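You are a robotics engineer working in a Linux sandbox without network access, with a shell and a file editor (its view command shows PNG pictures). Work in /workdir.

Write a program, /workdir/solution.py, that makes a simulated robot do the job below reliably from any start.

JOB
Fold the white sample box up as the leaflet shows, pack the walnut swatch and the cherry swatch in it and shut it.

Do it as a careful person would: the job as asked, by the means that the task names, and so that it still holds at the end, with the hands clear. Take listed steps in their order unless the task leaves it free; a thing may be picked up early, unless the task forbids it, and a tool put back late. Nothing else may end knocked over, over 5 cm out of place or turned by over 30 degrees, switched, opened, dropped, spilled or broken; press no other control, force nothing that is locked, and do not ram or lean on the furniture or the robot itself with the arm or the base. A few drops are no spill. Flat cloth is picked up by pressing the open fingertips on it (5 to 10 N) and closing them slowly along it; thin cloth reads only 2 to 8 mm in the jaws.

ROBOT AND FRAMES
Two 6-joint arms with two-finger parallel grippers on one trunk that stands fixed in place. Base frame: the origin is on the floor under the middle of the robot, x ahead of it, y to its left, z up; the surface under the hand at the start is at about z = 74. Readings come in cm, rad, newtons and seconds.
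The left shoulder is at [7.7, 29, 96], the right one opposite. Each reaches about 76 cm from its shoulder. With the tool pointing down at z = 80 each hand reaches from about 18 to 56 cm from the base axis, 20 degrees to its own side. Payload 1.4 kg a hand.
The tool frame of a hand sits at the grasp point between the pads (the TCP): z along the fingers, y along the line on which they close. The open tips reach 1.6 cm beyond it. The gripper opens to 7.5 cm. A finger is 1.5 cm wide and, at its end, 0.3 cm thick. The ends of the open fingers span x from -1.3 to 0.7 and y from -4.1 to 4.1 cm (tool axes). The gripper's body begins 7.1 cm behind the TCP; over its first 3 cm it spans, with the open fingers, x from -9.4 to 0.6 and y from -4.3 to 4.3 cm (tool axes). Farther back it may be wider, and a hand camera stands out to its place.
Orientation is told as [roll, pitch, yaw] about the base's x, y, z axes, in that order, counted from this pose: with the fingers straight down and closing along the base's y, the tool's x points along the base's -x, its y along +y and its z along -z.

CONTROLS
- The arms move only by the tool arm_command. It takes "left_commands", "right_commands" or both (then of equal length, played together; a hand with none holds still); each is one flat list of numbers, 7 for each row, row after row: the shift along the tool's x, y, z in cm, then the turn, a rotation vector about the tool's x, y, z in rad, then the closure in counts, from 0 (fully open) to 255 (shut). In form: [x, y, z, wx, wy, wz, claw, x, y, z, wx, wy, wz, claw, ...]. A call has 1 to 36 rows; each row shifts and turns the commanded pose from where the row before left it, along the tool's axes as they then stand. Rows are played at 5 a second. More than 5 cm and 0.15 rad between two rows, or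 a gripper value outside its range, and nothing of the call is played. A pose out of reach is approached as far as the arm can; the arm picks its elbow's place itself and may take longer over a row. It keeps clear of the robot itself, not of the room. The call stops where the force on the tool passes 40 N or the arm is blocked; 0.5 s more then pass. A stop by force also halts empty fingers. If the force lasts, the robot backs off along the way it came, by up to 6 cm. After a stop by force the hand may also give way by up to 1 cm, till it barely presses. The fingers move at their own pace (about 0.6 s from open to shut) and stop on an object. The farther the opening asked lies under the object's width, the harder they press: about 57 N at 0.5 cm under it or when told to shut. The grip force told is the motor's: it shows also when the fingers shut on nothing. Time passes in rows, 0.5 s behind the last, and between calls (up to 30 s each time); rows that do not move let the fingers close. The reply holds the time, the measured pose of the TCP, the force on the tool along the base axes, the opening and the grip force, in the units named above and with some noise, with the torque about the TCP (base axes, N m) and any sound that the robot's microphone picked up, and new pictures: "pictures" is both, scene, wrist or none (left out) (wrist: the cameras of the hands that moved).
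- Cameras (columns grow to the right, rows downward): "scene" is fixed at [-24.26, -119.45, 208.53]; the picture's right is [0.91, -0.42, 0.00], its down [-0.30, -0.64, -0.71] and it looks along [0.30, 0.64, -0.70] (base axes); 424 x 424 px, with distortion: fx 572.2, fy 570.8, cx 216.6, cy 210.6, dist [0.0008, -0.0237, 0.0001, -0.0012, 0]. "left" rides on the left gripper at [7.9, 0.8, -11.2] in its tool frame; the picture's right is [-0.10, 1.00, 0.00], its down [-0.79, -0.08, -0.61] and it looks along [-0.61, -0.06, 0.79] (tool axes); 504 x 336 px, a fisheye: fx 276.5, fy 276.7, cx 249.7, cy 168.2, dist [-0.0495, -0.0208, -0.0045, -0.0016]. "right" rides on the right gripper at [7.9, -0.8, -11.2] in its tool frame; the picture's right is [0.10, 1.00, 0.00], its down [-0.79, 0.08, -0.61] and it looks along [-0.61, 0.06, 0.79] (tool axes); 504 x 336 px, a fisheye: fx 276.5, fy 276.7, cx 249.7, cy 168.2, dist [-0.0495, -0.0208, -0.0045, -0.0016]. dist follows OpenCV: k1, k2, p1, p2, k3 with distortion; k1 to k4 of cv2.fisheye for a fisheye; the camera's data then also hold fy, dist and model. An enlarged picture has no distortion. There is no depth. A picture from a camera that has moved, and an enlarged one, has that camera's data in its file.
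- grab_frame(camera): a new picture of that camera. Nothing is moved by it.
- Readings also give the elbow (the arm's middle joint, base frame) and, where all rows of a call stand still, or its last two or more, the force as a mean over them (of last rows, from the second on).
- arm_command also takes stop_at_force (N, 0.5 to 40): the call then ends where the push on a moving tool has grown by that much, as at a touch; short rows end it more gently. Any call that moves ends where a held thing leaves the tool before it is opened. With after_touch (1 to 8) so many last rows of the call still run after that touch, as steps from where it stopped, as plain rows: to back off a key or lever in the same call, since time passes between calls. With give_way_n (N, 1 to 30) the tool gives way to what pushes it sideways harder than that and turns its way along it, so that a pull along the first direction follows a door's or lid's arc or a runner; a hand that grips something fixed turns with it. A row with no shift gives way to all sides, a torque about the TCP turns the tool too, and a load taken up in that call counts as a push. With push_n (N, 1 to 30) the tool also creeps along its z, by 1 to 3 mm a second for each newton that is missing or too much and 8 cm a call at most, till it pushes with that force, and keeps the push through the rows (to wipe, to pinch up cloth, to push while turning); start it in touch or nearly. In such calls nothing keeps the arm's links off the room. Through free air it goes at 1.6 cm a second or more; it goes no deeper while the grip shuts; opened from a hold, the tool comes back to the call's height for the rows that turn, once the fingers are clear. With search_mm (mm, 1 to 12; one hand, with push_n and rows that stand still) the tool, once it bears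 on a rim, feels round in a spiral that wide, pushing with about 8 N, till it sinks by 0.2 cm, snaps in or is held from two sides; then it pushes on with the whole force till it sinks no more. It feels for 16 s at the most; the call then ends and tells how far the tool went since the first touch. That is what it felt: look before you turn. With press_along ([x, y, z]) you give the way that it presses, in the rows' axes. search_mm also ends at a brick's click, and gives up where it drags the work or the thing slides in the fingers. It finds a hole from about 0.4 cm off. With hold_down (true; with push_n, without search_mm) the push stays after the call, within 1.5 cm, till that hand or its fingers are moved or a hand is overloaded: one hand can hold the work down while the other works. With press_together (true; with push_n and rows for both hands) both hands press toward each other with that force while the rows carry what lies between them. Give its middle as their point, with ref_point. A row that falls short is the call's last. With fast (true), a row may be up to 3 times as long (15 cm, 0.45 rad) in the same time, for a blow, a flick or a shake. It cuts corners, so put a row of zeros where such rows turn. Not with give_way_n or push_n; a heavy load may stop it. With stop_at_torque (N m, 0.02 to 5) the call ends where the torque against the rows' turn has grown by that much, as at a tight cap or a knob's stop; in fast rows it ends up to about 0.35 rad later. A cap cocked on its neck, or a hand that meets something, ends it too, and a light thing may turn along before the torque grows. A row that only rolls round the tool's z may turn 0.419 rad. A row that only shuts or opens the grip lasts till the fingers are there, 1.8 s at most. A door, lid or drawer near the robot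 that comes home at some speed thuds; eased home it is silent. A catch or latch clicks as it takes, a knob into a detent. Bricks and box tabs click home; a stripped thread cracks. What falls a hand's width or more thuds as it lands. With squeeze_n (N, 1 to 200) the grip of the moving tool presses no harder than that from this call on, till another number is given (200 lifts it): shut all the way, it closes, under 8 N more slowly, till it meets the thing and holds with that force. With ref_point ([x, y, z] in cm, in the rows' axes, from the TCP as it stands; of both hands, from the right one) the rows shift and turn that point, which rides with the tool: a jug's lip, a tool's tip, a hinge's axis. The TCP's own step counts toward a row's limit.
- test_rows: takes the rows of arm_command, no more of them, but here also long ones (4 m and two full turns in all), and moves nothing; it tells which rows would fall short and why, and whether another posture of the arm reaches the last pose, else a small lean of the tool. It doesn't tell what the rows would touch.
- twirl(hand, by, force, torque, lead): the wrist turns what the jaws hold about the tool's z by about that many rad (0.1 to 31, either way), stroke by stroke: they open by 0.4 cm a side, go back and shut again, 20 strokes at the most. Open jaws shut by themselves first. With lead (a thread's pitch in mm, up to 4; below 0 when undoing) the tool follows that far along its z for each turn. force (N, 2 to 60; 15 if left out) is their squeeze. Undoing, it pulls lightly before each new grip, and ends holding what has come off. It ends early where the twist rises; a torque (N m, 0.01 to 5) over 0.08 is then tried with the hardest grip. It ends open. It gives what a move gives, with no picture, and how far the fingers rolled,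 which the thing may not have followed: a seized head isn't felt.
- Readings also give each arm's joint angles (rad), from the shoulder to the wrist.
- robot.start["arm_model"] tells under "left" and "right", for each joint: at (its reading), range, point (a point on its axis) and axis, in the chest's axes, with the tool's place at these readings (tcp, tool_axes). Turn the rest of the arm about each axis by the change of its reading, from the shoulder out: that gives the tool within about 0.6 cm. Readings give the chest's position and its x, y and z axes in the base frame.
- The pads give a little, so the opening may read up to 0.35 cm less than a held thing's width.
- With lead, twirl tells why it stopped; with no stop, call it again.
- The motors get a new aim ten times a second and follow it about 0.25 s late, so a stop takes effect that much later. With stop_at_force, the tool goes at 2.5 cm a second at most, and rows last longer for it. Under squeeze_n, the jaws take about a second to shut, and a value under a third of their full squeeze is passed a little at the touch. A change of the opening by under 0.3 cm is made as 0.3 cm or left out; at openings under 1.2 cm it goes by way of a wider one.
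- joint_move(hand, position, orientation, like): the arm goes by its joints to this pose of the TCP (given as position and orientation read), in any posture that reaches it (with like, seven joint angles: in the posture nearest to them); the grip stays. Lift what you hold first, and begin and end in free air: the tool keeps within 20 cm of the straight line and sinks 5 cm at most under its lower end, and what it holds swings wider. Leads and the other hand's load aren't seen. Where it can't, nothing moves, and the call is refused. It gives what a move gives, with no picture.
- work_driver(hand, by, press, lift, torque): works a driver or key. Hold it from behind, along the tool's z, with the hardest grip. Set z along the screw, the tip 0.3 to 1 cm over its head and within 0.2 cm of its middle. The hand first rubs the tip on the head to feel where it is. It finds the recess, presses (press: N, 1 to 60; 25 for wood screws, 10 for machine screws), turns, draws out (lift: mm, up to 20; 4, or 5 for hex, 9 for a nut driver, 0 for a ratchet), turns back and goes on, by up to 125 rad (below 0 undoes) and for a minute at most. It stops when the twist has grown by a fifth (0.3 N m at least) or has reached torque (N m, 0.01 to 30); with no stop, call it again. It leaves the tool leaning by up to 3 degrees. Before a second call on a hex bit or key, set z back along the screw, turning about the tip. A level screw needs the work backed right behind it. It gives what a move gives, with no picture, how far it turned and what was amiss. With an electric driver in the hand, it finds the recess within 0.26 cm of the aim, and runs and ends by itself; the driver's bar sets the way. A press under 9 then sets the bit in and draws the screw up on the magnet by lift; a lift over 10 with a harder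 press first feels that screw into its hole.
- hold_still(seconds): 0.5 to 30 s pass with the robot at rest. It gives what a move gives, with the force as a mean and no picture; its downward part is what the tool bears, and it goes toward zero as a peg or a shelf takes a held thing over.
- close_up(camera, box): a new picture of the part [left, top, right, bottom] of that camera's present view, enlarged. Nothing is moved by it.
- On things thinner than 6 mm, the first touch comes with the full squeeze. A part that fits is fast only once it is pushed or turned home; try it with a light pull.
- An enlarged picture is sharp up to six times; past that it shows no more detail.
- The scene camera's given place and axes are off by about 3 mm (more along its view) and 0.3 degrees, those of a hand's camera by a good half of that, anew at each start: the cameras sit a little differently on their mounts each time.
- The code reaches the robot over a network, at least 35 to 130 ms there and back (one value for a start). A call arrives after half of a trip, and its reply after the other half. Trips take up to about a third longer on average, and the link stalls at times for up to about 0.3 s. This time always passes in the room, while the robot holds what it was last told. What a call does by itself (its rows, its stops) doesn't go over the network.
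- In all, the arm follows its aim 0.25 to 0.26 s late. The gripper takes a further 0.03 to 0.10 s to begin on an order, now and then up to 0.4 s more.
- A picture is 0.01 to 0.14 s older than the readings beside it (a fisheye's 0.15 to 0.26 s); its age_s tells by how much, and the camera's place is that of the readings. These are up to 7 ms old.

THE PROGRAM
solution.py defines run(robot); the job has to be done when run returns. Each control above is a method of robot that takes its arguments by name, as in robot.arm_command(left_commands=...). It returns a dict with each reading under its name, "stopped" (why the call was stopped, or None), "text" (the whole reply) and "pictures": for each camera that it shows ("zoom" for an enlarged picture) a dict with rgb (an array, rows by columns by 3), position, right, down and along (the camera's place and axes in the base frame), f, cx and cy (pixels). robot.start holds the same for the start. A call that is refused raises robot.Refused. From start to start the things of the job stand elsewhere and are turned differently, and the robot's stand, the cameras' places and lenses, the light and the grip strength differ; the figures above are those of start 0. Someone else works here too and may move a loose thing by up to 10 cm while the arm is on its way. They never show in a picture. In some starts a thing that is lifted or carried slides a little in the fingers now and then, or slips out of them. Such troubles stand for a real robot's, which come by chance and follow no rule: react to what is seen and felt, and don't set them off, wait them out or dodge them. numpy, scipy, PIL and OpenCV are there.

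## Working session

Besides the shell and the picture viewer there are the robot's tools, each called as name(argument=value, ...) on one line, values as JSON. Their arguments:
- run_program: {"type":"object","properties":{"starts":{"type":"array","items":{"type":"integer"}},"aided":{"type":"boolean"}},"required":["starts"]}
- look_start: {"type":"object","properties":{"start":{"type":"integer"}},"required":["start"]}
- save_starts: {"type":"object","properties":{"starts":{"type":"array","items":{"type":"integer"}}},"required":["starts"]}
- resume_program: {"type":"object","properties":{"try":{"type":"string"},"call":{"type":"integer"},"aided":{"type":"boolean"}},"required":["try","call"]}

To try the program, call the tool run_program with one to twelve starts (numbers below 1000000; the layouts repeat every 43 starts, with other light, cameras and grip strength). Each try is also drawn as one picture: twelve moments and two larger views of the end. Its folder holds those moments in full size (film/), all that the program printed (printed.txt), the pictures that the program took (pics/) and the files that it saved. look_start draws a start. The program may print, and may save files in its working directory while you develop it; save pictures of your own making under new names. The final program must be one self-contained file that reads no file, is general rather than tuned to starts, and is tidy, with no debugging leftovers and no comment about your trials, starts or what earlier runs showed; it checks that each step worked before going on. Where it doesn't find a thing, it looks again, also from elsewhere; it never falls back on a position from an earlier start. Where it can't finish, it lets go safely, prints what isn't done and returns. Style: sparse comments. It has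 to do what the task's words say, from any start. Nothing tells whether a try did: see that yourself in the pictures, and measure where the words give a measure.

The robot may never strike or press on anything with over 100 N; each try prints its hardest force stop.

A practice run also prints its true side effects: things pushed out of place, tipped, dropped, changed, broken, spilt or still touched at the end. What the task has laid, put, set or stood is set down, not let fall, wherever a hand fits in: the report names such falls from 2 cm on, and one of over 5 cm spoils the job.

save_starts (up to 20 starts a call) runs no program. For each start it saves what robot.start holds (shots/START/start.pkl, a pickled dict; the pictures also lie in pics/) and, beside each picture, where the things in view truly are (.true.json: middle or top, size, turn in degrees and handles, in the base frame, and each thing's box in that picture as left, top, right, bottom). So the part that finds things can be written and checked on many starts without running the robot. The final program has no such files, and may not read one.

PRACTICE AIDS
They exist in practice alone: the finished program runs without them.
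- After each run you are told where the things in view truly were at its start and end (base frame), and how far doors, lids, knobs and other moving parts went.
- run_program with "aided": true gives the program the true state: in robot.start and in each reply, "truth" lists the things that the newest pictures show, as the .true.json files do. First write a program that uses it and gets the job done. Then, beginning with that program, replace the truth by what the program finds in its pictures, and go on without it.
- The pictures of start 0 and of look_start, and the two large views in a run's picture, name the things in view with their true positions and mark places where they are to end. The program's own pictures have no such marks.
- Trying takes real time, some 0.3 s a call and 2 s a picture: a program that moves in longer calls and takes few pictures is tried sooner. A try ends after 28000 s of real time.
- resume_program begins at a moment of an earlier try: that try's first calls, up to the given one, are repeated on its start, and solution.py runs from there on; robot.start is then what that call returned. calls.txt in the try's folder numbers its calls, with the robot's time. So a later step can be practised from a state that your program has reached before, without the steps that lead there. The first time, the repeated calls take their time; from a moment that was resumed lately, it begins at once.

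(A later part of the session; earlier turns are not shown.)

run_program(starts=[103,104,106,108,109,111,112,113,115,87,93,119], aided=true)

```text
start 103: the program ran to its end; ended at 1298 s after 817 calls; force stops 1, the hardest at 40 N; side effects: none; picture: runs/083_start103/film.png
truly, at the start (base frame, cm): white sample box middle [36.6, 11.7, 74.1], turned -7.0 degrees; walnut swatch middle [25.5, -19.9, 74.8], turned 129.0 degrees; white sample box inside top [36.7, 11.9, 74.3], turned -7.0 degrees; cherry swatch middle [40.2, -22.7, 74.8], turned -127.0 degrees; white sample box left side middle [24.7, 13.1, 74.1], turned to 0.0 degrees (shut 90.0, open 0.0); white sample box front wall middle [35.4, 1.3, 74.1], turned to -0.0 degrees (shut 90.0, open 0.0); white sample box back wall middle [37.9, 22.2, 74.1], turned to -0.0 degrees (shut 90.0, open 0.0); white sample box left back ear middle [25.9, 23.5, 74.1], turned to 0.0 degrees (shut 90.0, open 0.0); white sample box left front ear middle [23.5, 2.5, 74.1], turned to -0.0 degrees (shut 90.0, open 0.0); white sample box wall top middle [35.1, -1.4, 74.1], turned to -0.0 degrees (shut 90.0, open 0.0); white sample box inner wall middle [34.8, -4.0, 74.1], turned to 0.0 degrees (shut 90.0, open 0.0); white sample box right side middle [48.6, 10.3, 74.1], turned to 0.0 degrees (shut 90.0, open 0.0); white sample box right back ear middle [49.8, 20.7, 74.1], turned to 0.0 degrees (shut 90.0, open 0.0); white sample box right front ear middle [47.3, -0.3, 74.1], turned to -0.0 degrees (shut 90.0, open 0.0); white sample box lid middle [39.0, 32.1, 74.1], turned to 0.0 degrees (shut 90.0, open 0.0); white sample box left lid wing middle [28.1, 33.7, 74.1], turned to 0.0 degrees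 (shut 90.0, open 0.0)
truly, at the end (base frame, cm): white sample box middle [37.3, 15.0, 74.1], turned 0.0 degrees; walnut swatch middle [45.2, -36.9, 74.8], turned 180.0 degrees; white sample box inside top [37.3, 15.1, 74.3], turned 0.0 degrees; cherry swatch middle [32.2, -36.8, 74.8], turned -178.0 degrees; white sample box left lid wing middle [26.3, 35.8, 74.2], turned to 0.1 degrees (shut 90.0, open 0.0); white sample box lid flap middle [37.3, 45.0, 74.2], turned to 0.2 degrees (shut 90.0, open 0.0); white sample box lid middle [37.3, 35.5, 74.1], turned to -0.0 degrees (shut 90.0, open 0.0); white sample box left back ear middle [30.3, 22.9, 76.5], turned to 87.6 degrees (shut 90.0, open 0.0); white sample box back wall middle [37.3, 25.5, 74.1], turned to 0.0 degrees (shut 90.0, open 0.0); white sample box right lid wing middle [48.3, 35.8, 74.2], turned to 0.1 degrees (shut 90.0, open 0.0); white sample box right back ear middle [44.3, 22.8, 76.5], turned to 88.9 degrees (shut 90.0, open 0.0); white sample box left side middle [27.7, 15.0, 76.5], turned to 90.1 degrees (shut 90.0, open 0.0); white sample box right side middle [47.0, 15.0, 76.5], turned to 89.0 degrees (shut 90.0, open 0.0); white sample box left front ear middle [30.6, 7.1, 76.5], turned to 88.5 degrees (shut 90.0, open 0.0); white sample box inner wall middle [37.3, 5.1, 80.3], turned to 31.8 degrees (shut 90.0, open 0.0); leaflet middle [65.5, 24.8, 87.3], turned -93.0 degrees
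truly, parts that move: white sample box left side turns from 90 (shut) to 0 (open) degrees: 0 at the start, 0 to 153 on the way, 90.1 at the end; white sample box front wall turns from 90 (shut) to 0 (open) degrees: -0 at the start, -0.2 to 91.3 on the way, 49.9 at the end; white sample box back wall turns from 90 (shut) to 0 (open) degrees: -0 at the start, -1.4 to 2.6 on the way, 0 at the end; white sample box left back ear turns from 90 (shut) to 0 (open) degrees: 0 at the start, -53 to 172 on the way, 87.6 at the end; white sample box left front ear turns from 90 (shut) to 0 (open) degrees: -0 at the start, -44.2 to 172 on the way, 88.5 at the end; white sample box wall top turns from 90 (shut) to 0 (open) degrees: -0 at the start, -8.1 to 134 on the way, 42.3 at the end; white sample box inner wall turns from 90 (shut) to 0 (open) degrees: 0 at the start, 0 to 66.7 on the way, 31.8 at the end; white sample box right side turns from 90 (shut) to 0 (open) degrees: 0 at the start, 0 to 161.2 on the way, 89 at the end
gave up in front the front wall would not stay folded

start 104: the program ran to its end; ended at 1061 s after 628 calls; force stops 0; side effects: none; picture: runs/083_start104/film.png
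truly, at the start (base frame, cm): white sample box middle [31.9, 13.8, 74.1], turned 14.0 degrees; walnut swatch middle [25.3, -18.1, 74.8], turned 115.0 degrees; white sample box inside top [31.8, 13.9, 74.3], turned 14.0 degrees; cherry swatch middle [42.0, -12.3, 74.8], turned 100.0 degrees; white sample box back wall middle [29.3, 24.0, 74.1], turned to -0.0 degrees (shut 90.0, open 0.0); white sample box right side middle [43.5, 16.7, 74.1], turned to 0.0 degrees (shut 90.0, open 0.0); white sample box right back ear middle [40.9, 26.9, 74.1], turned to 0.0 degrees (shut 90.0, open 0.0); white sample box front wall middle [34.5, 3.6, 74.1], turned to -0.0 degrees (shut 90.0, open 0.0); white sample box right front ear middle [46.1, 6.3, 74.1], turned to -0.0 degrees (shut 90.0, open 0.0); white sample box left side middle [20.2, 10.8, 74.1], turned to 0.0 degrees (shut 90.0, open 0.0); white sample box wall top middle [35.1, 1.0, 74.1], turned to -0.0 degrees (shut 90.0, open 0.0); white sample box left back ear middle [17.6, 21.0, 74.1], turned to 0.0 degrees (shut 90.0, open 0.0); white sample box lid middle [26.8, 33.7, 74.1], turned to 0.0 degrees (shut 90.0, open 0.0); white sample box right lid wing middle [37.4, 36.7, 74.1], turned to 0.0 degrees (shut 90.0, open 0.0); white sample box inner wall middle [35.8, -1.6, 74.1], turned to 0.0 degrees (shut 90.0, open 0.0); white sample box left front ear middle [22.9, 0.4, 74.1], turned to -0.0 degrees (shut 90.0, open 0.0)
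truly, at the end (base frame, cm): white sample box middle [36.6, 9.3, 74.1], turned 18.0 degrees; walnut swatch middle [49.4, -38.0, 74.8], turned 180.0 degrees; white sample box inside top [36.6, 9.5, 74.3], turned 18.0 degrees; cherry swatch middle [36.0, -37.4, 74.8], turned 1.0 degrees; white sample box lid flap middle [27.4, 38.0, 74.2], turned to 0.4 degrees (shut 90.0, open 0.0); white sample box lid middle [30.4, 28.9, 74.2], turned to -0.2 degrees (shut 90.0, open 0.0); white sample box right lid wing middle [40.7, 32.5, 74.2], turned to 0.4 degrees (shut 90.0, open 0.0); white sample box left lid wing middle [19.8, 25.8, 74.2], turned to 0.2 degrees (shut 90.0, open 0.0); white sample box back wall middle [33.4, 19.4, 74.2], turned to 0.2 degrees (shut 90.0, open 0.0); white sample box right back ear middle [40.9, 18.9, 76.5], turned to 90.7 degrees (shut 90.0, open 0.0); white sample box left back ear middle [27.6, 14.8, 76.4], turned to 86.7 degrees (shut 90.0, open 0.0); leaflet middle [63.2, 29.8, 87.3], turned -89.0 degrees; white sample box right side middle [45.8, 12.3, 76.5], turned to 90.6 degrees (shut 90.0, open 0.0); white sample box left side middle [27.5, 6.4, 76.5], turned to 91.2 degrees (shut 90.0, open 0.0); white sample box inner wall middle [41.1, -4.5, 77.6], turned to 38.5 degrees (shut 90.0, open 0.0); white sample box right front ear middle [45.4, 3.9, 76.5], turned to 88.8 degrees (shut 90.0, open 0.0)
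truly, parts that move: white sample box back wall turns from 90 (shut) to 0 (open) degrees: -0 at the start, -1.5 to 6.7 on the way, 0.2 at the end; white sample box right side turns from 90 (shut) to 0 (open) degrees: 0 at the start, 0 to 154.6 on the way, 90.6 at the end; white sample box right back ear turns from 90 (shut) to 0 (open) degrees: 0 at the start, -50.9 to 172 on the way, 90.7 at the end; white sample box front wall turns from 90 (shut) to 0 (open) degrees: -0 at the start, -0.3 to 90.9 on the way, 15.7 at the end; white sample box right front ear turns from 90 (shut) to 0 (open) degrees: -0 at the start, -58.3 to 172 on the way, 88.8 at the end; white sample box left side turns from 90 (shut) to 0 (open) degrees: 0 at the start, 0 to 161.5 on the way, 91.2 at the end; white sample box wall top turns from 90 (shut) to 0 (open) degrees: -0 at the start, -18.2 to 95 on the way, 3.6 at the end; white sample box left back ear turns from 90 (shut) to 0 (open) degrees: 0 at the start, -78.9 to 172 on the way, 86.7 at the end
gave up in front the front wall would not stay folded

start 106: the program ran to its end; ended at 1448 s after 871 calls; force stops 2, the hardest at 40 N; side effects: none; picture: runs/083_start106/film.png
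truly, at the start (base frame, cm): white sample box middle [38.3, 18.9, 74.1], turned -5.0 degrees; walnut swatch middle [44.1, -10.6, 74.8], turned -78.0 degrees; white sample box inside top [38.3, 19.1, 74.3], turned -5.0 degrees; cherry swatch middle [66.3, -7.0, 74.8], turned -146.0 degrees; white sample box left side middle [26.3, 19.9, 74.1], turned to 0.0 degrees (shut 90.0, open 0.0); white sample box back wall middle [39.2, 29.4, 74.1], turned to -0.0 degrees (shut 90.0, open 0.0); white sample box left back ear middle [27.2, 30.3, 74.1], turned to 0.0 degrees (shut 90.0, open 0.0); white sample box front wall middle [37.5, 8.4, 74.1], turned to -0.0 degrees (shut 90.0, open 0.0); white sample box left front ear middle [25.5, 9.2, 74.1], turned to -0.0 degrees (shut 90.0, open 0.0); white sample box wall top middle [37.2, 5.8, 74.1], turned to -0.0 degrees (shut 90.0, open 0.0); white sample box right side middle [50.3, 18.0, 74.1], turned to 0.0 degrees (shut 90.0, open 0.0); white sample box lid middle [40.0, 39.4, 74.1], turned to 0.0 degrees (shut 90.0, open 0.0); white sample box inner wall middle [37.0, 3.1, 74.1], turned to 0.0 degrees (shut 90.0, open 0.0); white sample box left lid wing middle [29.0, 40.6, 74.1], turned to 0.0 degrees (shut 90.0, open 0.0); white sample box right back ear middle [51.1, 28.4, 74.1], turned to 0.0 degrees (shut 90.0, open 0.0); white sample box right front ear middle [49.4, 7.3, 74.1], turned to -0.0 degrees (shut 90.0, open 0.0)
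truly, at the end (base frame, cm): white sample box middle [41.1, 14.8, 74.1], turned -17.0 degrees; walnut swatch middle [50.4, -36.2, 74.8], turned 1.0 degrees; white sample box inside top [41.1, 15.0, 74.3], turned -17.0 degrees; cherry swatch middle [36.7, -36.0, 74.8], turned -177.0 degrees; white sample box left lid wing middle [36.8, 38.0, 74.2], turned to 0.3 degrees (shut 90.0, open 0.0); white sample box left back ear middle [36.8, 24.5, 76.5], turned to 86.8 degrees (shut 90.0, open 0.0); white sample box lid middle [47.2, 34.4, 74.2], turned to -0.4 degrees (shut 90.0, open 0.0); white sample box lid flap middle [50.0, 43.5, 74.2], turned to 0.3 degrees (shut 90.0, open 0.0); white sample box back wall middle [44.2, 24.9, 74.2], turned to 0.3 degrees (shut 90.0, open 0.0); white sample box left side middle [31.9, 17.7, 76.5], turned to 90.6 degrees (shut 90.0, open 0.0); white sample box right back ear middle [50.2, 20.2, 76.6], turned to 89.2 degrees (shut 90.0, open 0.0); white sample box right lid wing middle [57.8, 31.4, 74.2], turned to 0.3 degrees (shut 90.0, open 0.0); white sample box left front ear middle [32.3, 9.3, 76.5], turned to 89.5 degrees (shut 90.0, open 0.0); white sample box right side middle [50.4, 11.9, 76.5], turned to 87.0 degrees (shut 90.0, open 0.0); white sample box front wall middle [38.0, 4.8, 74.7], turned to 14.4 degrees (shut 90.0, open 0.0); white sample box right front ear middle [45.3, 5.2, 76.7], turned to 88.8 degrees (shut 90.0, open 0.0)
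truly, parts that move: white sample box left side turns from 90 (shut) to 0 (open) degrees: 0 at the start, 0 to 157.2 on the way, 90.6 at the end; white sample box back wall turns from 90 (shut) to 0 (open) degrees: -0 at the start, -1.4 to 0.6 on the way, 0.3 at the end; white sample box left back ear turns from 90 (shut) to 0 (open) degrees: 0 at the start, -57.5 to 172 on the way, 86.8 at the end; white sample box front wall turns from 90 (shut) to 0 (open) degrees: -0 at the start, -0.2 to 91.2 on the way, 14.4 at the end; white sample box left front ear turns from 90 (shut) to 0 (open) degrees: -0 at the start, -66.9 to 172 on the way, 89.5 at the end; white sample box wall top turns from 90 (shut) to 0 (open) degrees: -0 at the start, -13.5 to 99.2 on the way, 4.6 at the end; white sample box right side turns from 90 (shut) to 0 (open) degrees: 0 at the start, 0 to 160.6 on the way, 87 at the end; white sample box lid turns from 90 (shut) to 0 (open) degrees: 0 at the start, -0.6 to 0.3 on the way, -0.4 at the end
gave up in front the front wall would not stay folded

start 108: the program ran to its end; ended at 1129 s after 716 calls; force stops 0; side effects: none; picture: runs/083_start108/film.png
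truly, at the start (base frame, cm): white sample box middle [36.8, -1.0, 74.1], turned 18.0 degrees; walnut swatch middle [23.0, -27.2, 74.8], turned 59.0 degrees; white sample box inside top [36.8, -0.8, 74.3], turned 18.0 degrees; cherry swatch middle [48.7, -23.7, 74.8], turned -160.0 degrees; white sample box lid flap middle [27.6, 27.6, 74.1], turned to 0.0 degrees (shut 90.0, open 0.0); white sample box inner wall middle [41.7, -16.1, 74.1], turned to 0.0 degrees (shut 90.0, open 0.0); white sample box left front ear middle [28.7, -14.9, 74.1], turned to -0.0 degrees (shut 90.0, open 0.0); white sample box wall top middle [40.9, -13.6, 74.1], turned to -0.0 degrees (shut 90.0, open 0.0); white sample box right lid wing middle [40.9, 22.2, 74.1], turned to 0.0 degrees (shut 90.0, open 0.0); white sample box lid middle [30.5, 18.5, 74.1], turned to 0.0 degrees (shut 90.0, open 0.0); white sample box front wall middle [40.0, -11.0, 74.1], turned to -0.0 degrees (shut 90.0, open 0.0); white sample box left lid wing middle [19.9, 15.5, 74.1], turned to 0.0 degrees (shut 90.0, open 0.0); white sample box right front ear middle [51.5, -7.6, 74.1], turned to -0.0 degrees (shut 90.0, open 0.0); white sample box left side middle [25.4, -4.7, 74.1], turned to 0.0 degrees (shut 90.0, open 0.0); white sample box right back ear middle [45.0, 12.6, 74.1], turned to 0.0 degrees (shut 90.0, open 0.0); white sample box back wall middle [33.6, 9.0, 74.1], turned to -0.0 degrees (shut 90.0, open 0.0)
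truly, at the end (base frame, cm): white sample box middle [38.2, 6.2, 74.1], turned 7.0 degrees; walnut swatch middle [33.0, -37.2, 74.8], turned -1.0 degrees; white sample box inside top [38.2, 6.3, 74.3], turned 7.0 degrees; cherry swatch middle [49.4, -37.1, 74.8], turned -179.0 degrees; white sample box lid flap middle [34.6, 36.0, 74.2], turned to 0.1 degrees (shut 90.0, open 0.0); white sample box left lid wing middle [24.8, 25.5, 74.2], turned to 0.1 degrees (shut 90.0, open 0.0); white sample box lid middle [35.7, 26.6, 74.2], turned to -0.2 degrees (shut 90.0, open 0.0); white sample box right lid wing middle [46.6, 28.2, 74.2], turned to 0.3 degrees (shut 90.0, open 0.0); white sample box back wall middle [36.9, 16.6, 74.2], turned to 0.1 degrees (shut 90.0, open 0.0); white sample box left back ear middle [30.3, 13.2, 76.5], turned to 88.7 degrees (shut 90.0, open 0.0); white sample box right back ear middle [44.2, 14.9, 76.5], turned to 87.3 degrees (shut 90.0, open 0.0); white sample box inner wall middle [40.0, -8.4, 77.5], turned to 39.3 degrees (shut 90.0, open 0.0); white sample box left side middle [28.6, 5.0, 76.5], turned to 90.6 degrees (shut 90.0, open 0.0); white sample box wall top middle [39.8, -6.8, 75.5], turned to 0.6 degrees (shut 90.0, open 0.0); white sample box right side middle [47.8, 7.3, 76.5], turned to 90.0 degrees (shut 90.0, open 0.0); white sample box left front ear middle [32.5, -2.5, 76.5], turned to 88.7 degrees (shut 90.0, open 0.0)
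truly, parts that move: white sample box lid flap turns from 90 (shut) to 0 (open) degrees: 0 at the start, 0 to 0.3 on the way, 0.1 at the end; white sample box inner wall turns from 90 (shut) to 0 (open) degrees: 0 at the start, 0 to 128.4 on the way, 39.3 at the end; white sample box left front ear turns from 90 (shut) to 0 (open) degrees: -0 at the start, -50.7 to 172 on the way, 88.7 at the end; white sample box wall top turns from 90 (shut) to 0 (open) degrees: -0 at the start, -17.7 to 98.8 on the way, 0.6 at the end; white sample box right lid wing turns from 90 (shut) to 0 (open) degrees: 0 at the start, 0 to 0.5 on the way, 0.3 at the end; white sample box lid turns from 90 (shut) to 0 (open) degrees: 0 at the start, -0.4 to 0.1 on the way, -0.2 at the end; white sample box front wall turns from 90 (shut) to 0 (open) degrees: -0 at the start, -0.3 to 90.9 on the way, 15.4 at the end; white sample box left lid wing turns from 90 (shut) to 0 (open) degrees: 0 at the start, 0 to 0.2 on the way, 0.1 at the end
gave up in front the front wall would not stay folded

start 109: the program ran to its end; ended at 1235 s after 775 calls; force stops 5, the hardest at 47 N; side effects: none; picture: runs/083_start109/film.png
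truly, at the start (base frame, cm): white sample box middle [37.5, 17.0, 74.1], turned -4.0 degrees; walnut swatch middle [37.0, -12.4, 74.8], turned -171.0 degrees; white sample box inside top [37.5, 17.2, 74.3], turned -4.0 degrees; cherry swatch middle [52.6, -22.3, 74.8], turned -125.0 degrees; white sample box back wall middle [38.2, 27.5, 74.1], turned to -0.0 degrees (shut 90.0, open 0.0); white sample box left side middle [25.5, 17.9, 74.1], turned to 0.0 degrees (shut 90.0, open 0.0); white sample box right side middle [49.5, 16.2, 74.1], turned to 0.0 degrees (shut 90.0, open 0.0); white sample box left back ear middle [26.3, 28.3, 74.1], turned to 0.0 degrees (shut 90.0, open 0.0); white sample box right back ear middle [50.2, 26.7, 74.1], turned to 0.0 degrees (shut 90.0, open 0.0); white sample box front wall middle [36.8, 6.5, 74.1], turned to -0.0 degrees (shut 90.0, open 0.0); white sample box lid middle [38.9, 37.5, 74.1], turned to 0.0 degrees (shut 90.0, open 0.0); white sample box wall top middle [36.6, 3.9, 74.1], turned to -0.0 degrees (shut 90.0, open 0.0); white sample box left front ear middle [24.8, 7.2, 74.1], turned to -0.0 degrees (shut 90.0, open 0.0); white sample box right front ear middle [48.7, 5.5, 74.1], turned to -0.0 degrees (shut 90.0, open 0.0); white sample box inner wall middle [36.4, 1.2, 74.1], turned to 0.0 degrees (shut 90.0, open 0.0); white sample box left lid wing middle [28.0, 38.6, 74.1], turned to 0.0 degrees (shut 90.0, open 0.0)
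truly, at the end (base frame, cm): white sample box middle [37.2, 13.8, 74.1], turned -3.0 degrees; walnut swatch middle [49.0, -36.8, 74.8], turned 179.0 degrees; white sample box inside top [37.2, 13.9, 74.3], turned -3.0 degrees; cherry swatch middle [34.4, -36.7, 74.8], turned -179.0 degrees; white sample box left lid wing middle [27.2, 35.1, 74.2], turned to 0.4 degrees (shut 90.0, open 0.0); white sample box lid flap middle [38.7, 43.8, 74.2], turned to 0.2 degrees (shut 90.0, open 0.0); white sample box lid middle [38.2, 34.3, 74.2], turned to -0.1 degrees (shut 90.0, open 0.0); white sample box left back ear middle [30.6, 22.1, 76.5], turned to 87.0 degrees (shut 90.0, open 0.0); white sample box back wall middle [37.7, 24.3, 74.2], turned to 0.0 degrees (shut 90.0, open 0.0); white sample box right lid wing middle [49.2, 34.0, 74.2], turned to 0.2 degrees (shut 90.0, open 0.0); white sample box right back ear middle [44.6, 21.6, 76.4], turned to 82.9 degrees (shut 90.0, open 0.0); white sample box left side middle [27.5, 14.3, 76.5], turned to 88.9 degrees (shut 90.0, open 0.0); white sample box right side middle [46.8, 13.3, 76.5], turned to 91.5 degrees (shut 90.0, open 0.0); white sample box left front ear middle [30.0, 6.2, 76.6], turned to 87.8 degrees (shut 90.0, open 0.0); white sample box right front ear middle [43.5, 5.6, 76.4], turned to 89.8 degrees (shut 90.0, open 0.0); white sample box front wall middle [36.7, 3.4, 75.0], turned to 20.7 degrees (shut 90.0, open 0.0)
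truly, parts that move: white sample box back wall turns from 90 (shut) to 0 (open) degrees: -0 at the start, -1.7 to 1.4 on the way, 0 at the end; white sample box left side turns from 90 (shut) to 0 (open) degrees: 0 at the start, 0 to 154 on the way, 88.9 at the end; white sample box right side turns from 90 (shut) to 0 (open) degrees: 0 at the start, 0 to 161.4 on the way, 91.5 at the end; white sample box left back ear turns from 90 (shut) to 0 (open) degrees: 0 at the start, -46.7 to 172 on the way, 87 at the end; white sample box right back ear turns from 90 (shut) to 0 (open) degrees: 0 at the start, -78.9 to 172 on the way, 82.9 at the end; white sample box front wall turns from 90 (shut) to 0 (open) degrees: -0 at the start, -0.2 to 91.4 on the way, 20.7 at the end; white sample box lid turns from 90 (shut) to 0 (open) degrees: 0 at the start, -0.7 to 0.3 on the way, -0.1 at the end; white sample box wall top turns from 90 (shut) to 0 (open) degrees: -0 at the start, -10.6 to 99.4 on the way, 31.5 at the end
gave up in front the front wall would not stay folded

start 111: the program ran to its end; ended at 1782 s after 1084 calls; force stops 2, the hardest at 40 N; side effects: none; picture: runs/083_start111/film.png
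truly, at the start (base frame, cm): white sample box middle [24.9, 4.5, 74.1], turned 5.0 degrees; walnut swatch middle [36.2, -29.2, 74.8], turned -106.0 degrees; white sample box inside top [24.9, 4.6, 74.3], turned 5.0 degrees; cherry swatch middle [43.8, -12.2, 74.8], turned -179.0 degrees; white sample box front wall middle [25.9, -6.0, 74.1], turned to -0.0 degrees (shut 90.0, open 0.0); white sample box right side middle [36.9, 5.6, 74.1], turned to 0.0 degrees (shut 90.0, open 0.0); white sample box wall top middle [26.1, -8.7, 74.1], turned to -0.0 degrees (shut 90.0, open 0.0); white sample box back wall middle [24.0, 15.0, 74.1], turned to -0.0 degrees (shut 90.0, open 0.0); white sample box right front ear middle [37.9, -5.1, 74.1], turned to -0.0 degrees (shut 90.0, open 0.0); white sample box left side middle [13.0, 3.4, 74.1], turned to 0.0 degrees (shut 90.0, open 0.0); white sample box inner wall middle [26.4, -11.3, 74.1], turned to 0.0 degrees (shut 90.0, open 0.0); white sample box right back ear middle [35.9, 16.0, 74.1], turned to 0.0 degrees (shut 90.0, open 0.0); white sample box left front ear middle [14.0, -7.3, 74.1], turned to -0.0 degrees (shut 90.0, open 0.0); white sample box lid middle [23.1, 24.9, 74.1], turned to 0.0 degrees (shut 90.0, open 0.0); white sample box right lid wing middle [34.0, 26.2, 74.1], turned to 0.0 degrees (shut 90.0, open 0.0); white sample box lid flap middle [22.2, 34.4, 74.1], turned to 0.0 degrees (shut 90.0, open 0.0)
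truly, at the end (base frame, cm): white sample box middle [41.2, -12.2, 74.1], turned -1.0 degrees; walnut swatch middle [44.8, -11.3, 75.1], turned -90.0 degrees; white sample box inside top [41.2, -12.1, 74.3], turned -1.0 degrees; cherry swatch middle [37.0, -11.1, 75.1], turned -91.0 degrees; white sample box left front ear middle [34.3, -20.0, 76.5], turned to 89.6 degrees (shut 90.0, open 0.0); white sample box wall top middle [41.0, -20.1, 78.8], turned to 93.6 degrees (shut 90.0, open 0.0); white sample box front wall middle [41.0, -20.4, 76.5], turned to 89.4 degrees (shut 90.0, open 0.0); white sample box inner wall middle [41.0, -19.7, 76.5], turned to 85.5 degrees (shut 90.0, open 0.0); white sample box lid flap middle [41.1, -19.3, 76.3], turned to 84.7 degrees (shut 90.0, open 0.0); white sample box right front ear middle [47.8, -20.2, 76.5], turned to 89.6 degrees (shut 90.0, open 0.0); white sample box left side middle [31.6, -12.1, 76.5], turned to 90.0 degrees (shut 90.0, open 0.0); white sample box left lid wing middle [32.0, -11.6, 76.7], turned to 89.3 degrees (shut 90.0, open 0.0); white sample box lid middle [41.2, -11.5, 78.5], turned to 94.9 degrees (shut 90.0, open 0.0); white sample box right side middle [50.8, -12.4, 76.5], turned to 90.3 degrees (shut 90.0, open 0.0); white sample box right lid wing middle [50.4, -11.9, 76.7], turned to 90.9 degrees (shut 90.0, open 0.0); white sample box back wall middle [41.4, -4.0, 76.5], turned to 87.4 degrees (shut 90.0, open 0.0)
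truly, parts that move: white sample box front wall turns from 90 (shut) to 0 (open) degrees: -0 at the start, -0.5 to 90.8 on the way, 89.4 at the end; white sample box right side turns from 90 (shut) to 0 (open) degrees: 0 at the start, 0 to 161.4 on the way, 90.3 at the end; white sample box wall top turns from 90 (shut) to 0 (open) degrees: -0 at the start, -6.9 to 148.4 on the way, 93.6 at the end; white sample box back wall turns from 90 (shut) to 0 (open) degrees: -0 at the start, -1.3 to 90.6 on the way, 87.4 at the end; white sample box right front ear turns from 90 (shut) to 0 (open) degrees: -0 at the start, -78.9 to 172 on the way, 89.6 at the end; white sample box left side turns from 90 (shut) to 0 (open) degrees: 0 at the start, 0 to 155 on the way, 90 at the end; white sample box inner wall turns from 90 (shut) to 0 (open) degrees: 0 at the start, 0 to 115.5 on the way, 85.5 at the end; white sample box right back ear turns from 90 (shut) to 0 (open) degrees: 0 at the start, -78.9 to 172 on the way, 89.4 at the end
finished

start 112: the program ran to its end; ended at 1178 s after 753 calls; force stops 0; side effects: none; picture: runs/083_start112/film.png
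truly, at the start (base frame, cm): white sample box middle [35.9, 7.6, 74.1], turned -29.0 degrees; walnut swatch middle [28.5, -21.7, 74.8], turned -48.0 degrees; white sample box inside top [36.0, 7.8, 74.3], turned -29.0 degrees; cherry swatch middle [54.3, -19.6, 74.8], turned -127.0 degrees; white sample box front wall middle [30.8, -1.6, 74.1], turned to -0.0 degrees (shut 90.0, open 0.0); white sample box left side middle [25.3, 13.4, 74.1], turned to 0.0 degrees (shut 90.0, open 0.0); white sample box wall top middle [29.5, -3.9, 74.1], turned to -0.0 degrees (shut 90.0, open 0.0); white sample box back wall middle [41.0, 16.9, 74.1], turned to -0.0 degrees (shut 90.0, open 0.0); white sample box left front ear middle [20.2, 4.0, 74.1], turned to -0.0 degrees (shut 90.0, open 0.0); white sample box right front ear middle [41.2, -7.6, 74.1], turned to -0.0 degrees (shut 90.0, open 0.0); white sample box inner wall middle [28.2, -6.2, 74.1], turned to 0.0 degrees (shut 90.0, open 0.0); white sample box right side middle [46.4, 1.8, 74.1], turned to 0.0 degrees (shut 90.0, open 0.0); white sample box left back ear middle [30.4, 22.6, 74.1], turned to 0.0 degrees (shut 90.0, open 0.0); white sample box right back ear middle [51.4, 11.0, 74.1], turned to 0.0 degrees (shut 90.0, open 0.0); white sample box lid middle [45.8, 25.6, 74.1], turned to 0.0 degrees (shut 90.0, open 0.0); white sample box left lid wing middle [36.3, 31.2, 74.1], turned to 0.0 degrees (shut 90.0, open 0.0)
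truly, at the end (base frame, cm): white sample box middle [43.7, 11.1, 74.1], turned -12.0 degrees; walnut swatch middle [50.6, -36.1, 74.8], turned 1.0 degrees; white sample box inside top [43.7, 11.3, 74.3], turned -12.0 degrees; cherry swatch middle [36.8, -36.3, 74.8], turned -178.0 degrees; white sample box left lid wing middle [37.2, 33.8, 74.2], turned to 0.2 degrees (shut 90.0, open 0.0); white sample box lid flap middle [49.8, 40.6, 74.2], turned to 0.2 degrees (shut 90.0, open 0.0); white sample box lid middle [47.9, 31.2, 74.2], turned to -0.3 degrees (shut 90.0, open 0.0); white sample box left back ear middle [38.4, 20.3, 76.5], turned to 87.8 degrees (shut 90.0, open 0.0); white sample box back wall middle [45.8, 21.4, 74.2], turned to 0.2 degrees (shut 90.0, open 0.0); white sample box left side middle [34.2, 13.1, 76.5], turned to 90.4 degrees (shut 90.0, open 0.0); white sample box right lid wing middle [58.7, 29.3, 74.2], turned to 0.2 degrees (shut 90.0, open 0.0); white sample box right back ear middle [52.2, 17.5, 76.6], turned to 86.6 degrees (shut 90.0, open 0.0); white sample box left front ear middle [35.5, 4.8, 76.5], turned to 89.3 degrees (shut 90.0, open 0.0); white sample box inner wall middle [40.9, -2.2, 78.3], turned to 26.4 degrees (shut 90.0, open 0.0); white sample box right side middle [53.2, 9.1, 76.5], turned to 88.6 degrees (shut 90.0, open 0.0); white sample box wall top middle [41.0, -1.5, 75.8], turned to 33.0 degrees (shut 90.0, open 0.0)
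truly, parts that move: white sample box front wall turns from 90 (shut) to 0 (open) degrees: -0 at the start, -0.3 to 90.8 on the way, 16.9 at the end; white sample box left side turns from 90 (shut) to 0 (open) degrees: 0 at the start, 0 to 156.8 on the way, 90.4 at the end; white sample box wall top turns from 90 (shut) to 0 (open) degrees: -0 at the start, -11.5 to 99.3 on the way, 33 at the end; white sample box back wall turns from 90 (shut) to 0 (open) degrees: -0 at the start, -1.6 to 1.2 on the way, 0.2 at the end; white sample box left front ear turns from 90 (shut) to 0 (open) degrees: -0 at the start, -65.7 to 172 on the way, 89.3 at the end; white sample box right front ear turns from 90 (shut) to 0 (open) degrees: -0 at the start, -78.5 to 170.8 on the way, 88.9 at the end; white sample box inner wall turns from 90 (shut) to 0 (open) degrees: 0 at the start, 0 to 80.5 on the way, 26.4 at the end; white sample box right side turns from 90 (shut) to 0 (open) degrees: 0 at the start, 0 to 161.1 on the way, 88.6 at the end
gave up in front the front wall would not stay folded

start 113: the program ran to its end; ended at 1173 s after 708 calls; force stops 0; side effects: none; picture: runs/083_start113/film.png
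truly, at the start (base frame, cm): white sample box middle [29.7, 16.5, 74.1], turned 10.0 degrees; walnut swatch middle [22.4, -9.9, 74.8], turned -105.0 degrees; white sample box inside top [29.6, 16.7, 74.3], turned 10.0 degrees; cherry swatch middle [45.6, -15.8, 74.8], turned 173.0 degrees; white sample box back wall middle [27.8, 26.9, 74.1], turned to -0.0 degrees (shut 90.0, open 0.0); white sample box left side middle [17.9, 14.3, 74.1], turned to 0.0 degrees (shut 90.0, open 0.0); white sample box front wall middle [31.6, 6.2, 74.1], turned to -0.0 degrees (shut 90.0, open 0.0); white sample box left back ear middle [16.0, 24.6, 74.1], turned to 0.0 degrees (shut 90.0, open 0.0); white sample box right side middle [41.5, 18.7, 74.1], turned to 0.0 degrees (shut 90.0, open 0.0); white sample box right back ear middle [39.6, 29.0, 74.1], turned to 0.0 degrees (shut 90.0, open 0.0); white sample box wall top middle [32.1, 3.5, 74.1], turned to -0.0 degrees (shut 90.0, open 0.0); white sample box left front ear middle [19.8, 3.8, 74.1], turned to -0.0 degrees (shut 90.0, open 0.0); white sample box lid middle [26.0, 36.7, 74.1], turned to 0.0 degrees (shut 90.0, open 0.0); white sample box inner wall middle [32.5, 0.9, 74.1], turned to 0.0 degrees (shut 90.0, open 0.0); white sample box right front ear middle [43.4, 8.1, 74.1], turned to -0.0 degrees (shut 90.0, open 0.0); white sample box left lid wing middle [15.1, 35.0, 74.1], turned to 0.0 degrees (shut 90.0, open 0.0)
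truly, at the end (base frame, cm): white sample box middle [39.4, 10.0, 74.1], turned 3.0 degrees; walnut swatch middle [40.6, -27.9, 74.8], turned 179.0 degrees; white sample box inside top [39.4, 10.1, 74.3], turned 3.0 degrees; cherry swatch middle [48.7, -37.1, 74.8], turned 179.0 degrees; white sample box lid flap middle [37.6, 40.0, 74.2], turned to 0.2 degrees (shut 90.0, open 0.0); white sample box left lid wing middle [27.1, 30.1, 74.2], turned to 0.2 degrees (shut 90.0, open 0.0); white sample box lid middle [38.1, 30.5, 74.2], turned to -0.1 degrees (shut 90.0, open 0.0); white sample box right lid wing middle [49.1, 31.4, 74.2], turned to 0.1 degrees (shut 90.0, open 0.0); white sample box left back ear middle [31.9, 17.4, 76.5], turned to 89.9 degrees (shut 90.0, open 0.0); white sample box back wall middle [38.7, 20.5, 74.2], turned to 0.1 degrees (shut 90.0, open 0.0); white sample box right back ear middle [45.8, 18.3, 76.4], turned to 87.8 degrees (shut 90.0, open 0.0); leaflet middle [62.8, 34.8, 87.3], turned -84.0 degrees; white sample box left side middle [29.8, 9.4, 76.5], turned to 90.7 degrees (shut 90.0, open 0.0); white sample box right side middle [48.9, 10.5, 76.5], turned to 91.6 degrees (shut 90.0, open 0.0); white sample box left front ear middle [33.2, 1.7, 76.5], turned to 89.0 degrees (shut 90.0, open 0.0); white sample box wall top middle [40.1, -1.6, 77.7], turned to 48.6 degrees (shut 90.0, open 0.0)
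truly, parts that move: white sample box back wall turns from 90 (shut) to 0 (open) degrees: -0 at the start, -1.3 to 3.1 on the way, 0.1 at the end; white sample box left side turns from 90 (shut) to 0 (open) degrees: 0 at the start, 0 to 153 on the way, 90.7 at the end; white sample box front wall turns from 90 (shut) to 0 (open) degrees: -0 at the start, -0.2 to 90.9 on the way, 42.5 at the end; white sample box left back ear turns from 90 (shut) to 0 (open) degrees: 0 at the start, -53.2 to 172 on the way, 89.9 at the end; white sample box right side turns from 90 (shut) to 0 (open) degrees: 0 at the start, 0 to 161.4 on the way, 91.6 at the end; white sample box right back ear turns from 90 (shut) to 0 (open) degrees: 0 at the start, -78.9 to 172 on the way, 87.8 at the end; white sample box wall top turns from 90 (shut) to 0 (open) degrees: -0 at the start, -10.7 to 99 on the way, 48.6 at the end; white sample box left front ear turns from 90 (shut) to 0 (open) degrees: -0 at the start, -44.4 to 172 on the way, 89 at the end
gave up in front the front wall would not stay folded

start 115: the program ran to its end; ended at 1190 s after 743 calls; force stops 2, the hardest at 40 N; side effects: none; picture: runs/083_start115/film.png
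truly, at the start (base frame, cm): white sample box middle [37.2, 10.2, 74.1], turned 1.0 degrees; walnut swatch middle [20.8, -15.3, 74.8], turned 103.0 degrees; white sample box inside top [37.2, 10.4, 74.3], turned 1.0 degrees; cherry swatch middle [40.7, -21.4, 74.8], turned 104.0 degrees; white sample box left side middle [25.2, 10.0, 74.1], turned to 0.0 degrees (shut 90.0, open 0.0); white sample box left front ear middle [25.3, -0.7, 74.1], turned to -0.0 degrees (shut 90.0, open 0.0); white sample box left back ear middle [25.0, 20.5, 74.1], turned to 0.0 degrees (shut 90.0, open 0.0); white sample box front wall middle [37.3, -0.3, 74.1], turned to -0.0 degrees (shut 90.0, open 0.0); white sample box back wall middle [37.0, 20.8, 74.1], turned to -0.0 degrees (shut 90.0, open 0.0); white sample box wall top middle [37.4, -3.0, 74.1], turned to -0.0 degrees (shut 90.0, open 0.0); white sample box inner wall middle [37.4, -5.6, 74.1], turned to 0.0 degrees (shut 90.0, open 0.0); white sample box left lid wing middle [25.9, 30.9, 74.1], turned to 0.0 degrees (shut 90.0, open 0.0); white sample box right side middle [49.2, 10.4, 74.1], turned to 0.0 degrees (shut 90.0, open 0.0); white sample box lid middle [36.9, 30.8, 74.1], turned to 0.0 degrees (shut 90.0, open 0.0); white sample box right front ear middle [49.3, -0.3, 74.1], turned to -0.0 degrees (shut 90.0, open 0.0); white sample box right back ear middle [49.0, 20.9, 74.1], turned to 0.0 degrees (shut 90.0, open 0.0)
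truly, at the end (base frame, cm): white sample box middle [38.1, 16.2, 74.1], turned 0.0 degrees; walnut swatch middle [49.5, -37.3, 74.8], turned -180.0 degrees; white sample box inside top [38.1, 16.4, 74.3], turned 0.0 degrees; cherry swatch middle [35.5, -37.2, 74.8], turned -177.0 degrees; white sample box left lid wing middle [27.1, 37.1, 74.2], turned to 0.2 degrees (shut 90.0, open 0.0); white sample box lid flap middle [38.1, 46.3, 74.2], turned to 0.2 degrees (shut 90.0, open 0.0); white sample box lid middle [38.1, 36.8, 74.2], turned to -0.1 degrees (shut 90.0, open 0.0); white sample box left back ear middle [31.0, 24.2, 76.5], turned to 87.8 degrees (shut 90.0, open 0.0); white sample box back wall middle [38.1, 26.8, 74.2], turned to 0.1 degrees (shut 90.0, open 0.0); white sample box right lid wing middle [49.1, 37.1, 74.2], turned to 0.2 degrees (shut 90.0, open 0.0); white sample box right back ear middle [45.1, 24.2, 76.5], turned to 88.0 degrees (shut 90.0, open 0.0); white sample box left side middle [28.4, 16.3, 76.5], turned to 89.2 degrees (shut 90.0, open 0.0); white sample box right side middle [47.7, 16.2, 76.5], turned to 89.4 degrees (shut 90.0, open 0.0); white sample box left front ear middle [31.3, 8.4, 76.5], turned to 89.2 degrees (shut 90.0, open 0.0); white sample box right front ear middle [44.8, 8.4, 76.5], turned to 88.7 degrees (shut 90.0, open 0.0); white sample box front wall middle [38.1, 5.8, 74.6], turned to 12.1 degrees (shut 90.0, open 0.0)
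truly, parts that move: white sample box left side turns from 90 (shut) to 0 (open) degrees: 0 at the start, 0 to 153.1 on the way, 89.2 at the end; white sample box left front ear turns from 90 (shut) to 0 (open) degrees: -0 at the start, -44.5 to 172 on the way, 89.2 at the end; white sample box left back ear turns from 90 (shut) to 0 (open) degrees: 0 at the start, -53.6 to 172 on the way, 87.8 at the end; white sample box front wall turns from 90 (shut) to 0 (open) degrees: -0 at the start, -0.4 to 91 on the way, 12.1 at the end; white sample box back wall turns from 90 (shut) to 0 (open) degrees: -0 at the start, -1.4 to 3.5 on the way, 0.1 at the end; white sample box wall top turns from 90 (shut) to 0 (open) degrees: -0 at the start, -12.8 to 120.4 on the way, 9.3 at the end; white sample box inner wall turns from 90 (shut) to 0 (open) degrees: 0 at the start, 0 to 74.6 on the way, 26.2 at the end; white sample box left lid wing turns from 90 (shut) to 0 (open) degrees: 0 at the start, 0 to 0.2 on the way, 0.2 at the end
gave up in front the front wall would not stay folded

start 87: the program ran to its end; ended at 941 s after 603 calls; force stops 0; side effects: none; picture: runs/083_start87/film.png
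truly, at the start (base frame, cm): white sample box middle [37.0, 28.5, 74.1], turned 27.0 degrees; walnut swatch middle [22.5, -15.4, 74.8], turned -48.0 degrees; white sample box inside top [36.9, 28.6, 74.3], turned 27.0 degrees; cherry swatch middle [24.0, 6.8, 74.8], turned 144.0 degrees; white sample box left side middle [26.3, 23.0, 74.1], turned to 0.0 degrees (shut 90.0, open 0.0); white sample box left back ear middle [21.5, 32.3, 74.1], turned to 0.0 degrees (shut 90.0, open 0.0); white sample box back wall middle [32.1, 37.8, 74.1], turned to -0.0 degrees (shut 90.0, open 0.0); white sample box left front ear middle [31.2, 13.4, 74.1], turned to -0.0 degrees (shut 90.0, open 0.0); white sample box front wall middle [41.8, 19.1, 74.1], turned to -0.0 degrees (shut 90.0, open 0.0); white sample box wall top middle [43.0, 16.7, 74.1], turned to -0.0 degrees (shut 90.0, open 0.0); white sample box inner wall middle [44.2, 14.4, 74.1], turned to 0.0 degrees (shut 90.0, open 0.0); white sample box left lid wing middle [17.6, 42.0, 74.1], turned to 0.0 degrees (shut 90.0, open 0.0); white sample box right side middle [47.7, 34.0, 74.1], turned to 0.0 degrees (shut 90.0, open 0.0); white sample box lid middle [27.6, 46.7, 74.1], turned to 0.0 degrees (shut 90.0, open 0.0); white sample box right back ear middle [42.8, 43.3, 74.1], turned to 0.0 degrees (shut 90.0, open 0.0); white sample box right front ear middle [52.6, 24.4, 74.1], turned to -0.0 degrees (shut 90.0, open 0.0)
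truly, at the end (base frame, cm): white sample box middle [41.3, 12.2, 74.1], turned 1.0 degrees; walnut swatch middle [40.0, -30.9, 74.8], turned 0.0 degrees; white sample box inside top [41.3, 12.4, 74.3], turned 1.0 degrees; cherry swatch middle [54.0, -34.1, 74.8], turned -178.0 degrees; white sample box left lid wing middle [30.0, 32.9, 74.2], turned to 0.3 degrees (shut 90.0, open 0.0); white sample box lid flap middle [40.9, 42.3, 74.2], turned to 0.2 degrees (shut 90.0, open 0.0); white sample box lid middle [41.0, 32.7, 74.2], turned to -0.2 degrees (shut 90.0, open 0.0); white sample box left back ear middle [34.2, 20.0, 76.5], turned to 87.3 degrees (shut 90.0, open 0.0); white sample box back wall middle [41.2, 22.7, 74.2], turned to 0.2 degrees (shut 90.0, open 0.0); white sample box right lid wing middle [52.0, 33.2, 74.2], turned to 0.1 degrees (shut 90.0, open 0.0); white sample box right back ear middle [48.1, 20.2, 76.4], turned to 88.6 degrees (shut 90.0, open 0.0); white sample box left side middle [31.7, 12.1, 76.5], turned to 90.0 degrees (shut 90.0, open 0.0); white sample box right side middle [50.9, 12.4, 76.5], turned to 91.5 degrees (shut 90.0, open 0.0); white sample box left front ear middle [34.7, 4.2, 76.5], turned to 88.6 degrees (shut 90.0, open 0.0); white sample box inner wall middle [41.5, 3.1, 80.0], turned to 28.3 degrees (shut 90.0, open 0.0); leaflet middle [69.6, 25.5, 87.3], turned -76.0 degrees
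truly, parts that move: white sample box left side turns from 90 (shut) to 0 (open) degrees: 0 at the start, 0 to 153 on the way, 90 at the end; white sample box left back ear turns from 90 (shut) to 0 (open) degrees: 0 at the start, -53.3 to 172 on the way, 87.3 at the end; white sample box back wall turns from 90 (shut) to 0 (open) degrees: -0 at the start, -1.4 to 3.4 on the way, 0.2 at the end; white sample box left front ear turns from 90 (shut) to 0 (open) degrees: -0 at the start, -44.2 to 172 on the way, 88.6 at the end; white sample box front wall turns from 90 (shut) to 0 (open) degrees: -0 at the start, -0.3 to 90.8 on the way, 52.1 at the end; white sample box wall top turns from 90 (shut) to 0 (open) degrees: -0 at the start, -0.8 to 98.9 on the way, 57.6 at the end; white sample box inner wall turns from 90 (shut) to 0 (open) degrees: 0 at the start, 0 to 52.9 on the way, 28.3 at the end; white sample box left lid wing turns from 90 (shut) to 0 (open) degrees: 0 at the start, 0 to 0.4 on the way, 0.3 at the end
gave up in front the front wall would not stay folded

start 93: the program ran to its end; ended at 1191 s after 755 calls; force stops 0; side effects: none; picture: runs/083_start93/film.png
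truly, at the start (base frame, cm): white sample box middle [40.9, 9.3, 74.1], turned -18.0 degrees; walnut swatch middle [34.1, -21.2, 74.8], turned 62.0 degrees; white sample box inside top [41.0, 9.4, 74.3], turned -18.0 degrees; cherry swatch middle [57.4, -14.9, 74.8], turned -67.0 degrees; white sample box left side middle [29.5, 13.0, 74.1], turned to 0.0 degrees (shut 90.0, open 0.0); white sample box left front ear middle [26.2, 2.8, 74.1], turned to -0.0 degrees (shut 90.0, open 0.0); white sample box left back ear middle [32.7, 22.9, 74.1], turned to 0.0 degrees (shut 90.0, open 0.0); white sample box front wall middle [37.7, -0.7, 74.1], turned to -0.0 degrees (shut 90.0, open 0.0); white sample box wall top middle [36.8, -3.3, 74.1], turned to -0.0 degrees (shut 90.0, open 0.0); white sample box inner wall middle [36.0, -5.8, 74.1], turned to 0.0 degrees (shut 90.0, open 0.0); white sample box back wall middle [44.2, 19.3, 74.1], turned to -0.0 degrees (shut 90.0, open 0.0); white sample box left lid wing middle [36.9, 32.5, 74.1], turned to 0.0 degrees (shut 90.0, open 0.0); white sample box right side middle [52.3, 5.6, 74.1], turned to 0.0 degrees (shut 90.0, open 0.0); white sample box right front ear middle [49.0, -4.6, 74.1], turned to -0.0 degrees (shut 90.0, open 0.0); white sample box lid middle [47.2, 28.8, 74.1], turned to 0.0 degrees (shut 90.0, open 0.0); white sample box right back ear middle [55.5, 15.5, 74.1], turned to 0.0 degrees (shut 90.0, open 0.0)
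truly, at the end (base frame, cm): white sample box middle [41.0, 14.5, 74.1], turned -15.0 degrees; walnut swatch middle [35.8, -36.7, 74.8], turned 0.0 degrees; white sample box inside top [41.0, 14.7, 74.3], turned -15.0 degrees; cherry swatch middle [49.9, -36.6, 74.8], turned -177.0 degrees; white sample box left lid wing middle [35.8, 37.5, 74.2], turned to 0.3 degrees (shut 90.0, open 0.0); white sample box left back ear middle [36.3, 24.1, 76.5], turned to 86.5 degrees (shut 90.0, open 0.0); white sample box lid middle [46.4, 34.3, 74.2], turned to -0.3 degrees (shut 90.0, open 0.0); white sample box lid flap middle [48.9, 43.6, 74.2], turned to 0.3 degrees (shut 90.0, open 0.0); white sample box back wall middle [43.7, 24.7, 74.2], turned to 0.2 degrees (shut 90.0, open 0.0); white sample box left side middle [31.7, 17.1, 76.5], turned to 90.6 degrees (shut 90.0, open 0.0); white sample box right back ear middle [49.9, 20.2, 76.7], turned to 89.0 degrees (shut 90.0, open 0.0); white sample box right lid wing middle [57.1, 31.7, 74.2], turned to 0.2 degrees (shut 90.0, open 0.0); white sample box left front ear middle [32.4, 8.7, 76.5], turned to 89.4 degrees (shut 90.0, open 0.0); white sample box right side middle [50.4, 12.0, 76.5], turned to 86.5 degrees (shut 90.0, open 0.0); white sample box front wall middle [38.2, 4.5, 74.8], turned to 14.7 degrees (shut 90.0, open 0.0); white sample box right front ear middle [45.5, 5.1, 76.7], turned to 88.0 degrees (shut 90.0, open 0.0)
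truly, parts that move: white sample box left side turns from 90 (shut) to 0 (open) degrees: 0 at the start, 0 to 156.9 on the way, 90.6 at the end; white sample box left front ear turns from 90 (shut) to 0 (open) degrees: -0 at the start, -65.8 to 172 on the way, 89.4 at the end; white sample box left back ear turns from 90 (shut) to 0 (open) degrees: 0 at the start, -56.1 to 172 on the way, 86.5 at the end; white sample box front wall turns from 90 (shut) to 0 (open) degrees: -0 at the start, -0.2 to 91.2 on the way, 14.7 at the end; white sample box wall top turns from 90 (shut) to 0 (open) degrees: -0 at the start, -18.5 to 99.1 on the way, -0.6 at the end; white sample box inner wall turns from 90 (shut) to 0 (open) degrees: 0 at the start, 0 to 63.7 on the way, 27 at the end; white sample box back wall turns from 90 (shut) to 0 (open) degrees: -0 at the start, -1.5 to 1.8 on the way, 0.2 at the end; white sample box left lid wing turns from 90 (shut) to 0 (open) degrees: 0 at the start, 0 to 0.3 on the way, 0.3 at the end
gave up in front the front wall would not stay folded

start 119: the program ran to its end; ended at 1171 s after 711 calls; force stops 2, the hardest at 40 N; side effects: none; picture: runs/083_start119/film.png
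truly, at the start (base frame, cm): white sample box middle [32.5, 15.1, 74.1], turned 22.0 degrees; walnut swatch middle [23.0, -21.7, 74.8], turned -92.0 degrees; white sample box inside top [32.4, 15.2, 74.3], turned 22.0 degrees; cherry swatch middle [41.5, -17.4, 74.8], turned -95.0 degrees; white sample box inner wall middle [38.5, 0.4, 74.1], turned to 0.0 degrees (shut 90.0, open 0.0); white sample box left side middle [21.4, 10.5, 74.1], turned to 0.0 degrees (shut 90.0, open 0.0); white sample box left front ear middle [25.5, 0.6, 74.1], turned to -0.0 degrees (shut 90.0, open 0.0); white sample box wall top middle [37.5, 2.9, 74.1], turned to -0.0 degrees (shut 90.0, open 0.0); white sample box front wall middle [36.5, 5.4, 74.1], turned to -0.0 degrees (shut 90.0, open 0.0); white sample box left back ear middle [17.4, 20.2, 74.1], turned to 0.0 degrees (shut 90.0, open 0.0); white sample box back wall middle [28.4, 24.8, 74.1], turned to -0.0 degrees (shut 90.0, open 0.0); white sample box right side middle [43.6, 19.7, 74.1], turned to 0.0 degrees (shut 90.0, open 0.0); white sample box right front ear middle [47.7, 9.7, 74.1], turned to -0.0 degrees (shut 90.0, open 0.0); white sample box left lid wing middle [14.3, 30.1, 74.1], turned to 0.0 degrees (shut 90.0, open 0.0); white sample box right back ear middle [39.5, 29.3, 74.1], turned to 0.0 degrees (shut 90.0, open 0.0); white sample box lid middle [24.6, 34.0, 74.1], turned to -0.0 degrees (shut 90.0, open 0.0)
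truly, at the end (base frame, cm): white sample box middle [33.1, 18.5, 74.1], turned 13.0 degrees; walnut swatch middle [48.4, -37.7, 74.8], turned 0.0 degrees; white sample box inside top [33.1, 18.7, 74.3], turned 13.0 degrees; cherry swatch middle [35.1, -37.4, 74.8], turned -179.0 degrees; white sample box lid middle [28.5, 38.5, 74.2], turned to -0.1 degrees (shut 90.0, open 0.0); white sample box lid flap middle [26.3, 47.8, 74.2], turned to 0.1 degrees (shut 90.0, open 0.0); white sample box right lid wing middle [39.1, 41.3, 74.2], turned to 0.1 degrees (shut 90.0, open 0.0); white sample box back wall middle [30.7, 28.8, 74.2], turned to 0.1 degrees (shut 90.0, open 0.0); white sample box right back ear middle [38.2, 27.7, 76.5], turned to 89.8 degrees (shut 90.0, open 0.0); white sample box left lid wing middle [17.7, 36.3, 74.2], turned to 0.2 degrees (shut 90.0, open 0.0); white sample box left back ear middle [24.6, 24.6, 76.5], turned to 89.2 degrees (shut 90.0, open 0.0); white sample box right side middle [42.6, 20.7, 76.5], turned to 89.1 degrees (shut 90.0, open 0.0); white sample box left side middle [23.8, 16.3, 76.5], turned to 90.7 degrees (shut 90.0, open 0.0); white sample box right front ear middle [41.5, 12.4, 76.5], turned to 89.2 degrees (shut 90.0, open 0.0); white sample box left front ear middle [28.4, 9.3, 76.5], turned to 88.9 degrees (shut 90.0, open 0.0); white sample box front wall middle [35.5, 8.3, 74.7], turned to 14.6 degrees (shut 90.0, open 0.0)
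truly, parts that move: white sample box inner wall turns from 90 (shut) to 0 (open) degrees: 0 at the start, 0 to 127.1 on the way, 35.9 at the end; white sample box left side turns from 90 (shut) to 0 (open) degrees: 0 at the start, 0 to 161.5 on the way, 90.7 at the end; white sample box left front ear turns from 90 (shut) to 0 (open) degrees: -0 at the start, -78.8 to 172 on the way, 88.9 at the end; white sample box wall top turns from 90 (shut) to 0 (open) degrees: -0 at the start, -14 to 98.5 on the way, 4.1 at the end; white sample box front wall turns from 90 (shut) to 0 (open) degrees: -0 at the start, -0.4 to 91 on the way, 14.6 at the end; white sample box left back ear turns from 90 (shut) to 0 (open) degrees: 0 at the start, -78.9 to 172 on the way, 89.2 at the end; white sample box back wall turns from 90 (shut) to 0 (open) degrees: -0 at the start, -1.4 to 2.2 on the way, 0.1 at the end; white sample box right side turns from 90 (shut) to 0 (open) degrees: 0 at the start, 0 to 161.3 on the way, 89.1 at the end
gave up in front the front wall would not stay folded
```

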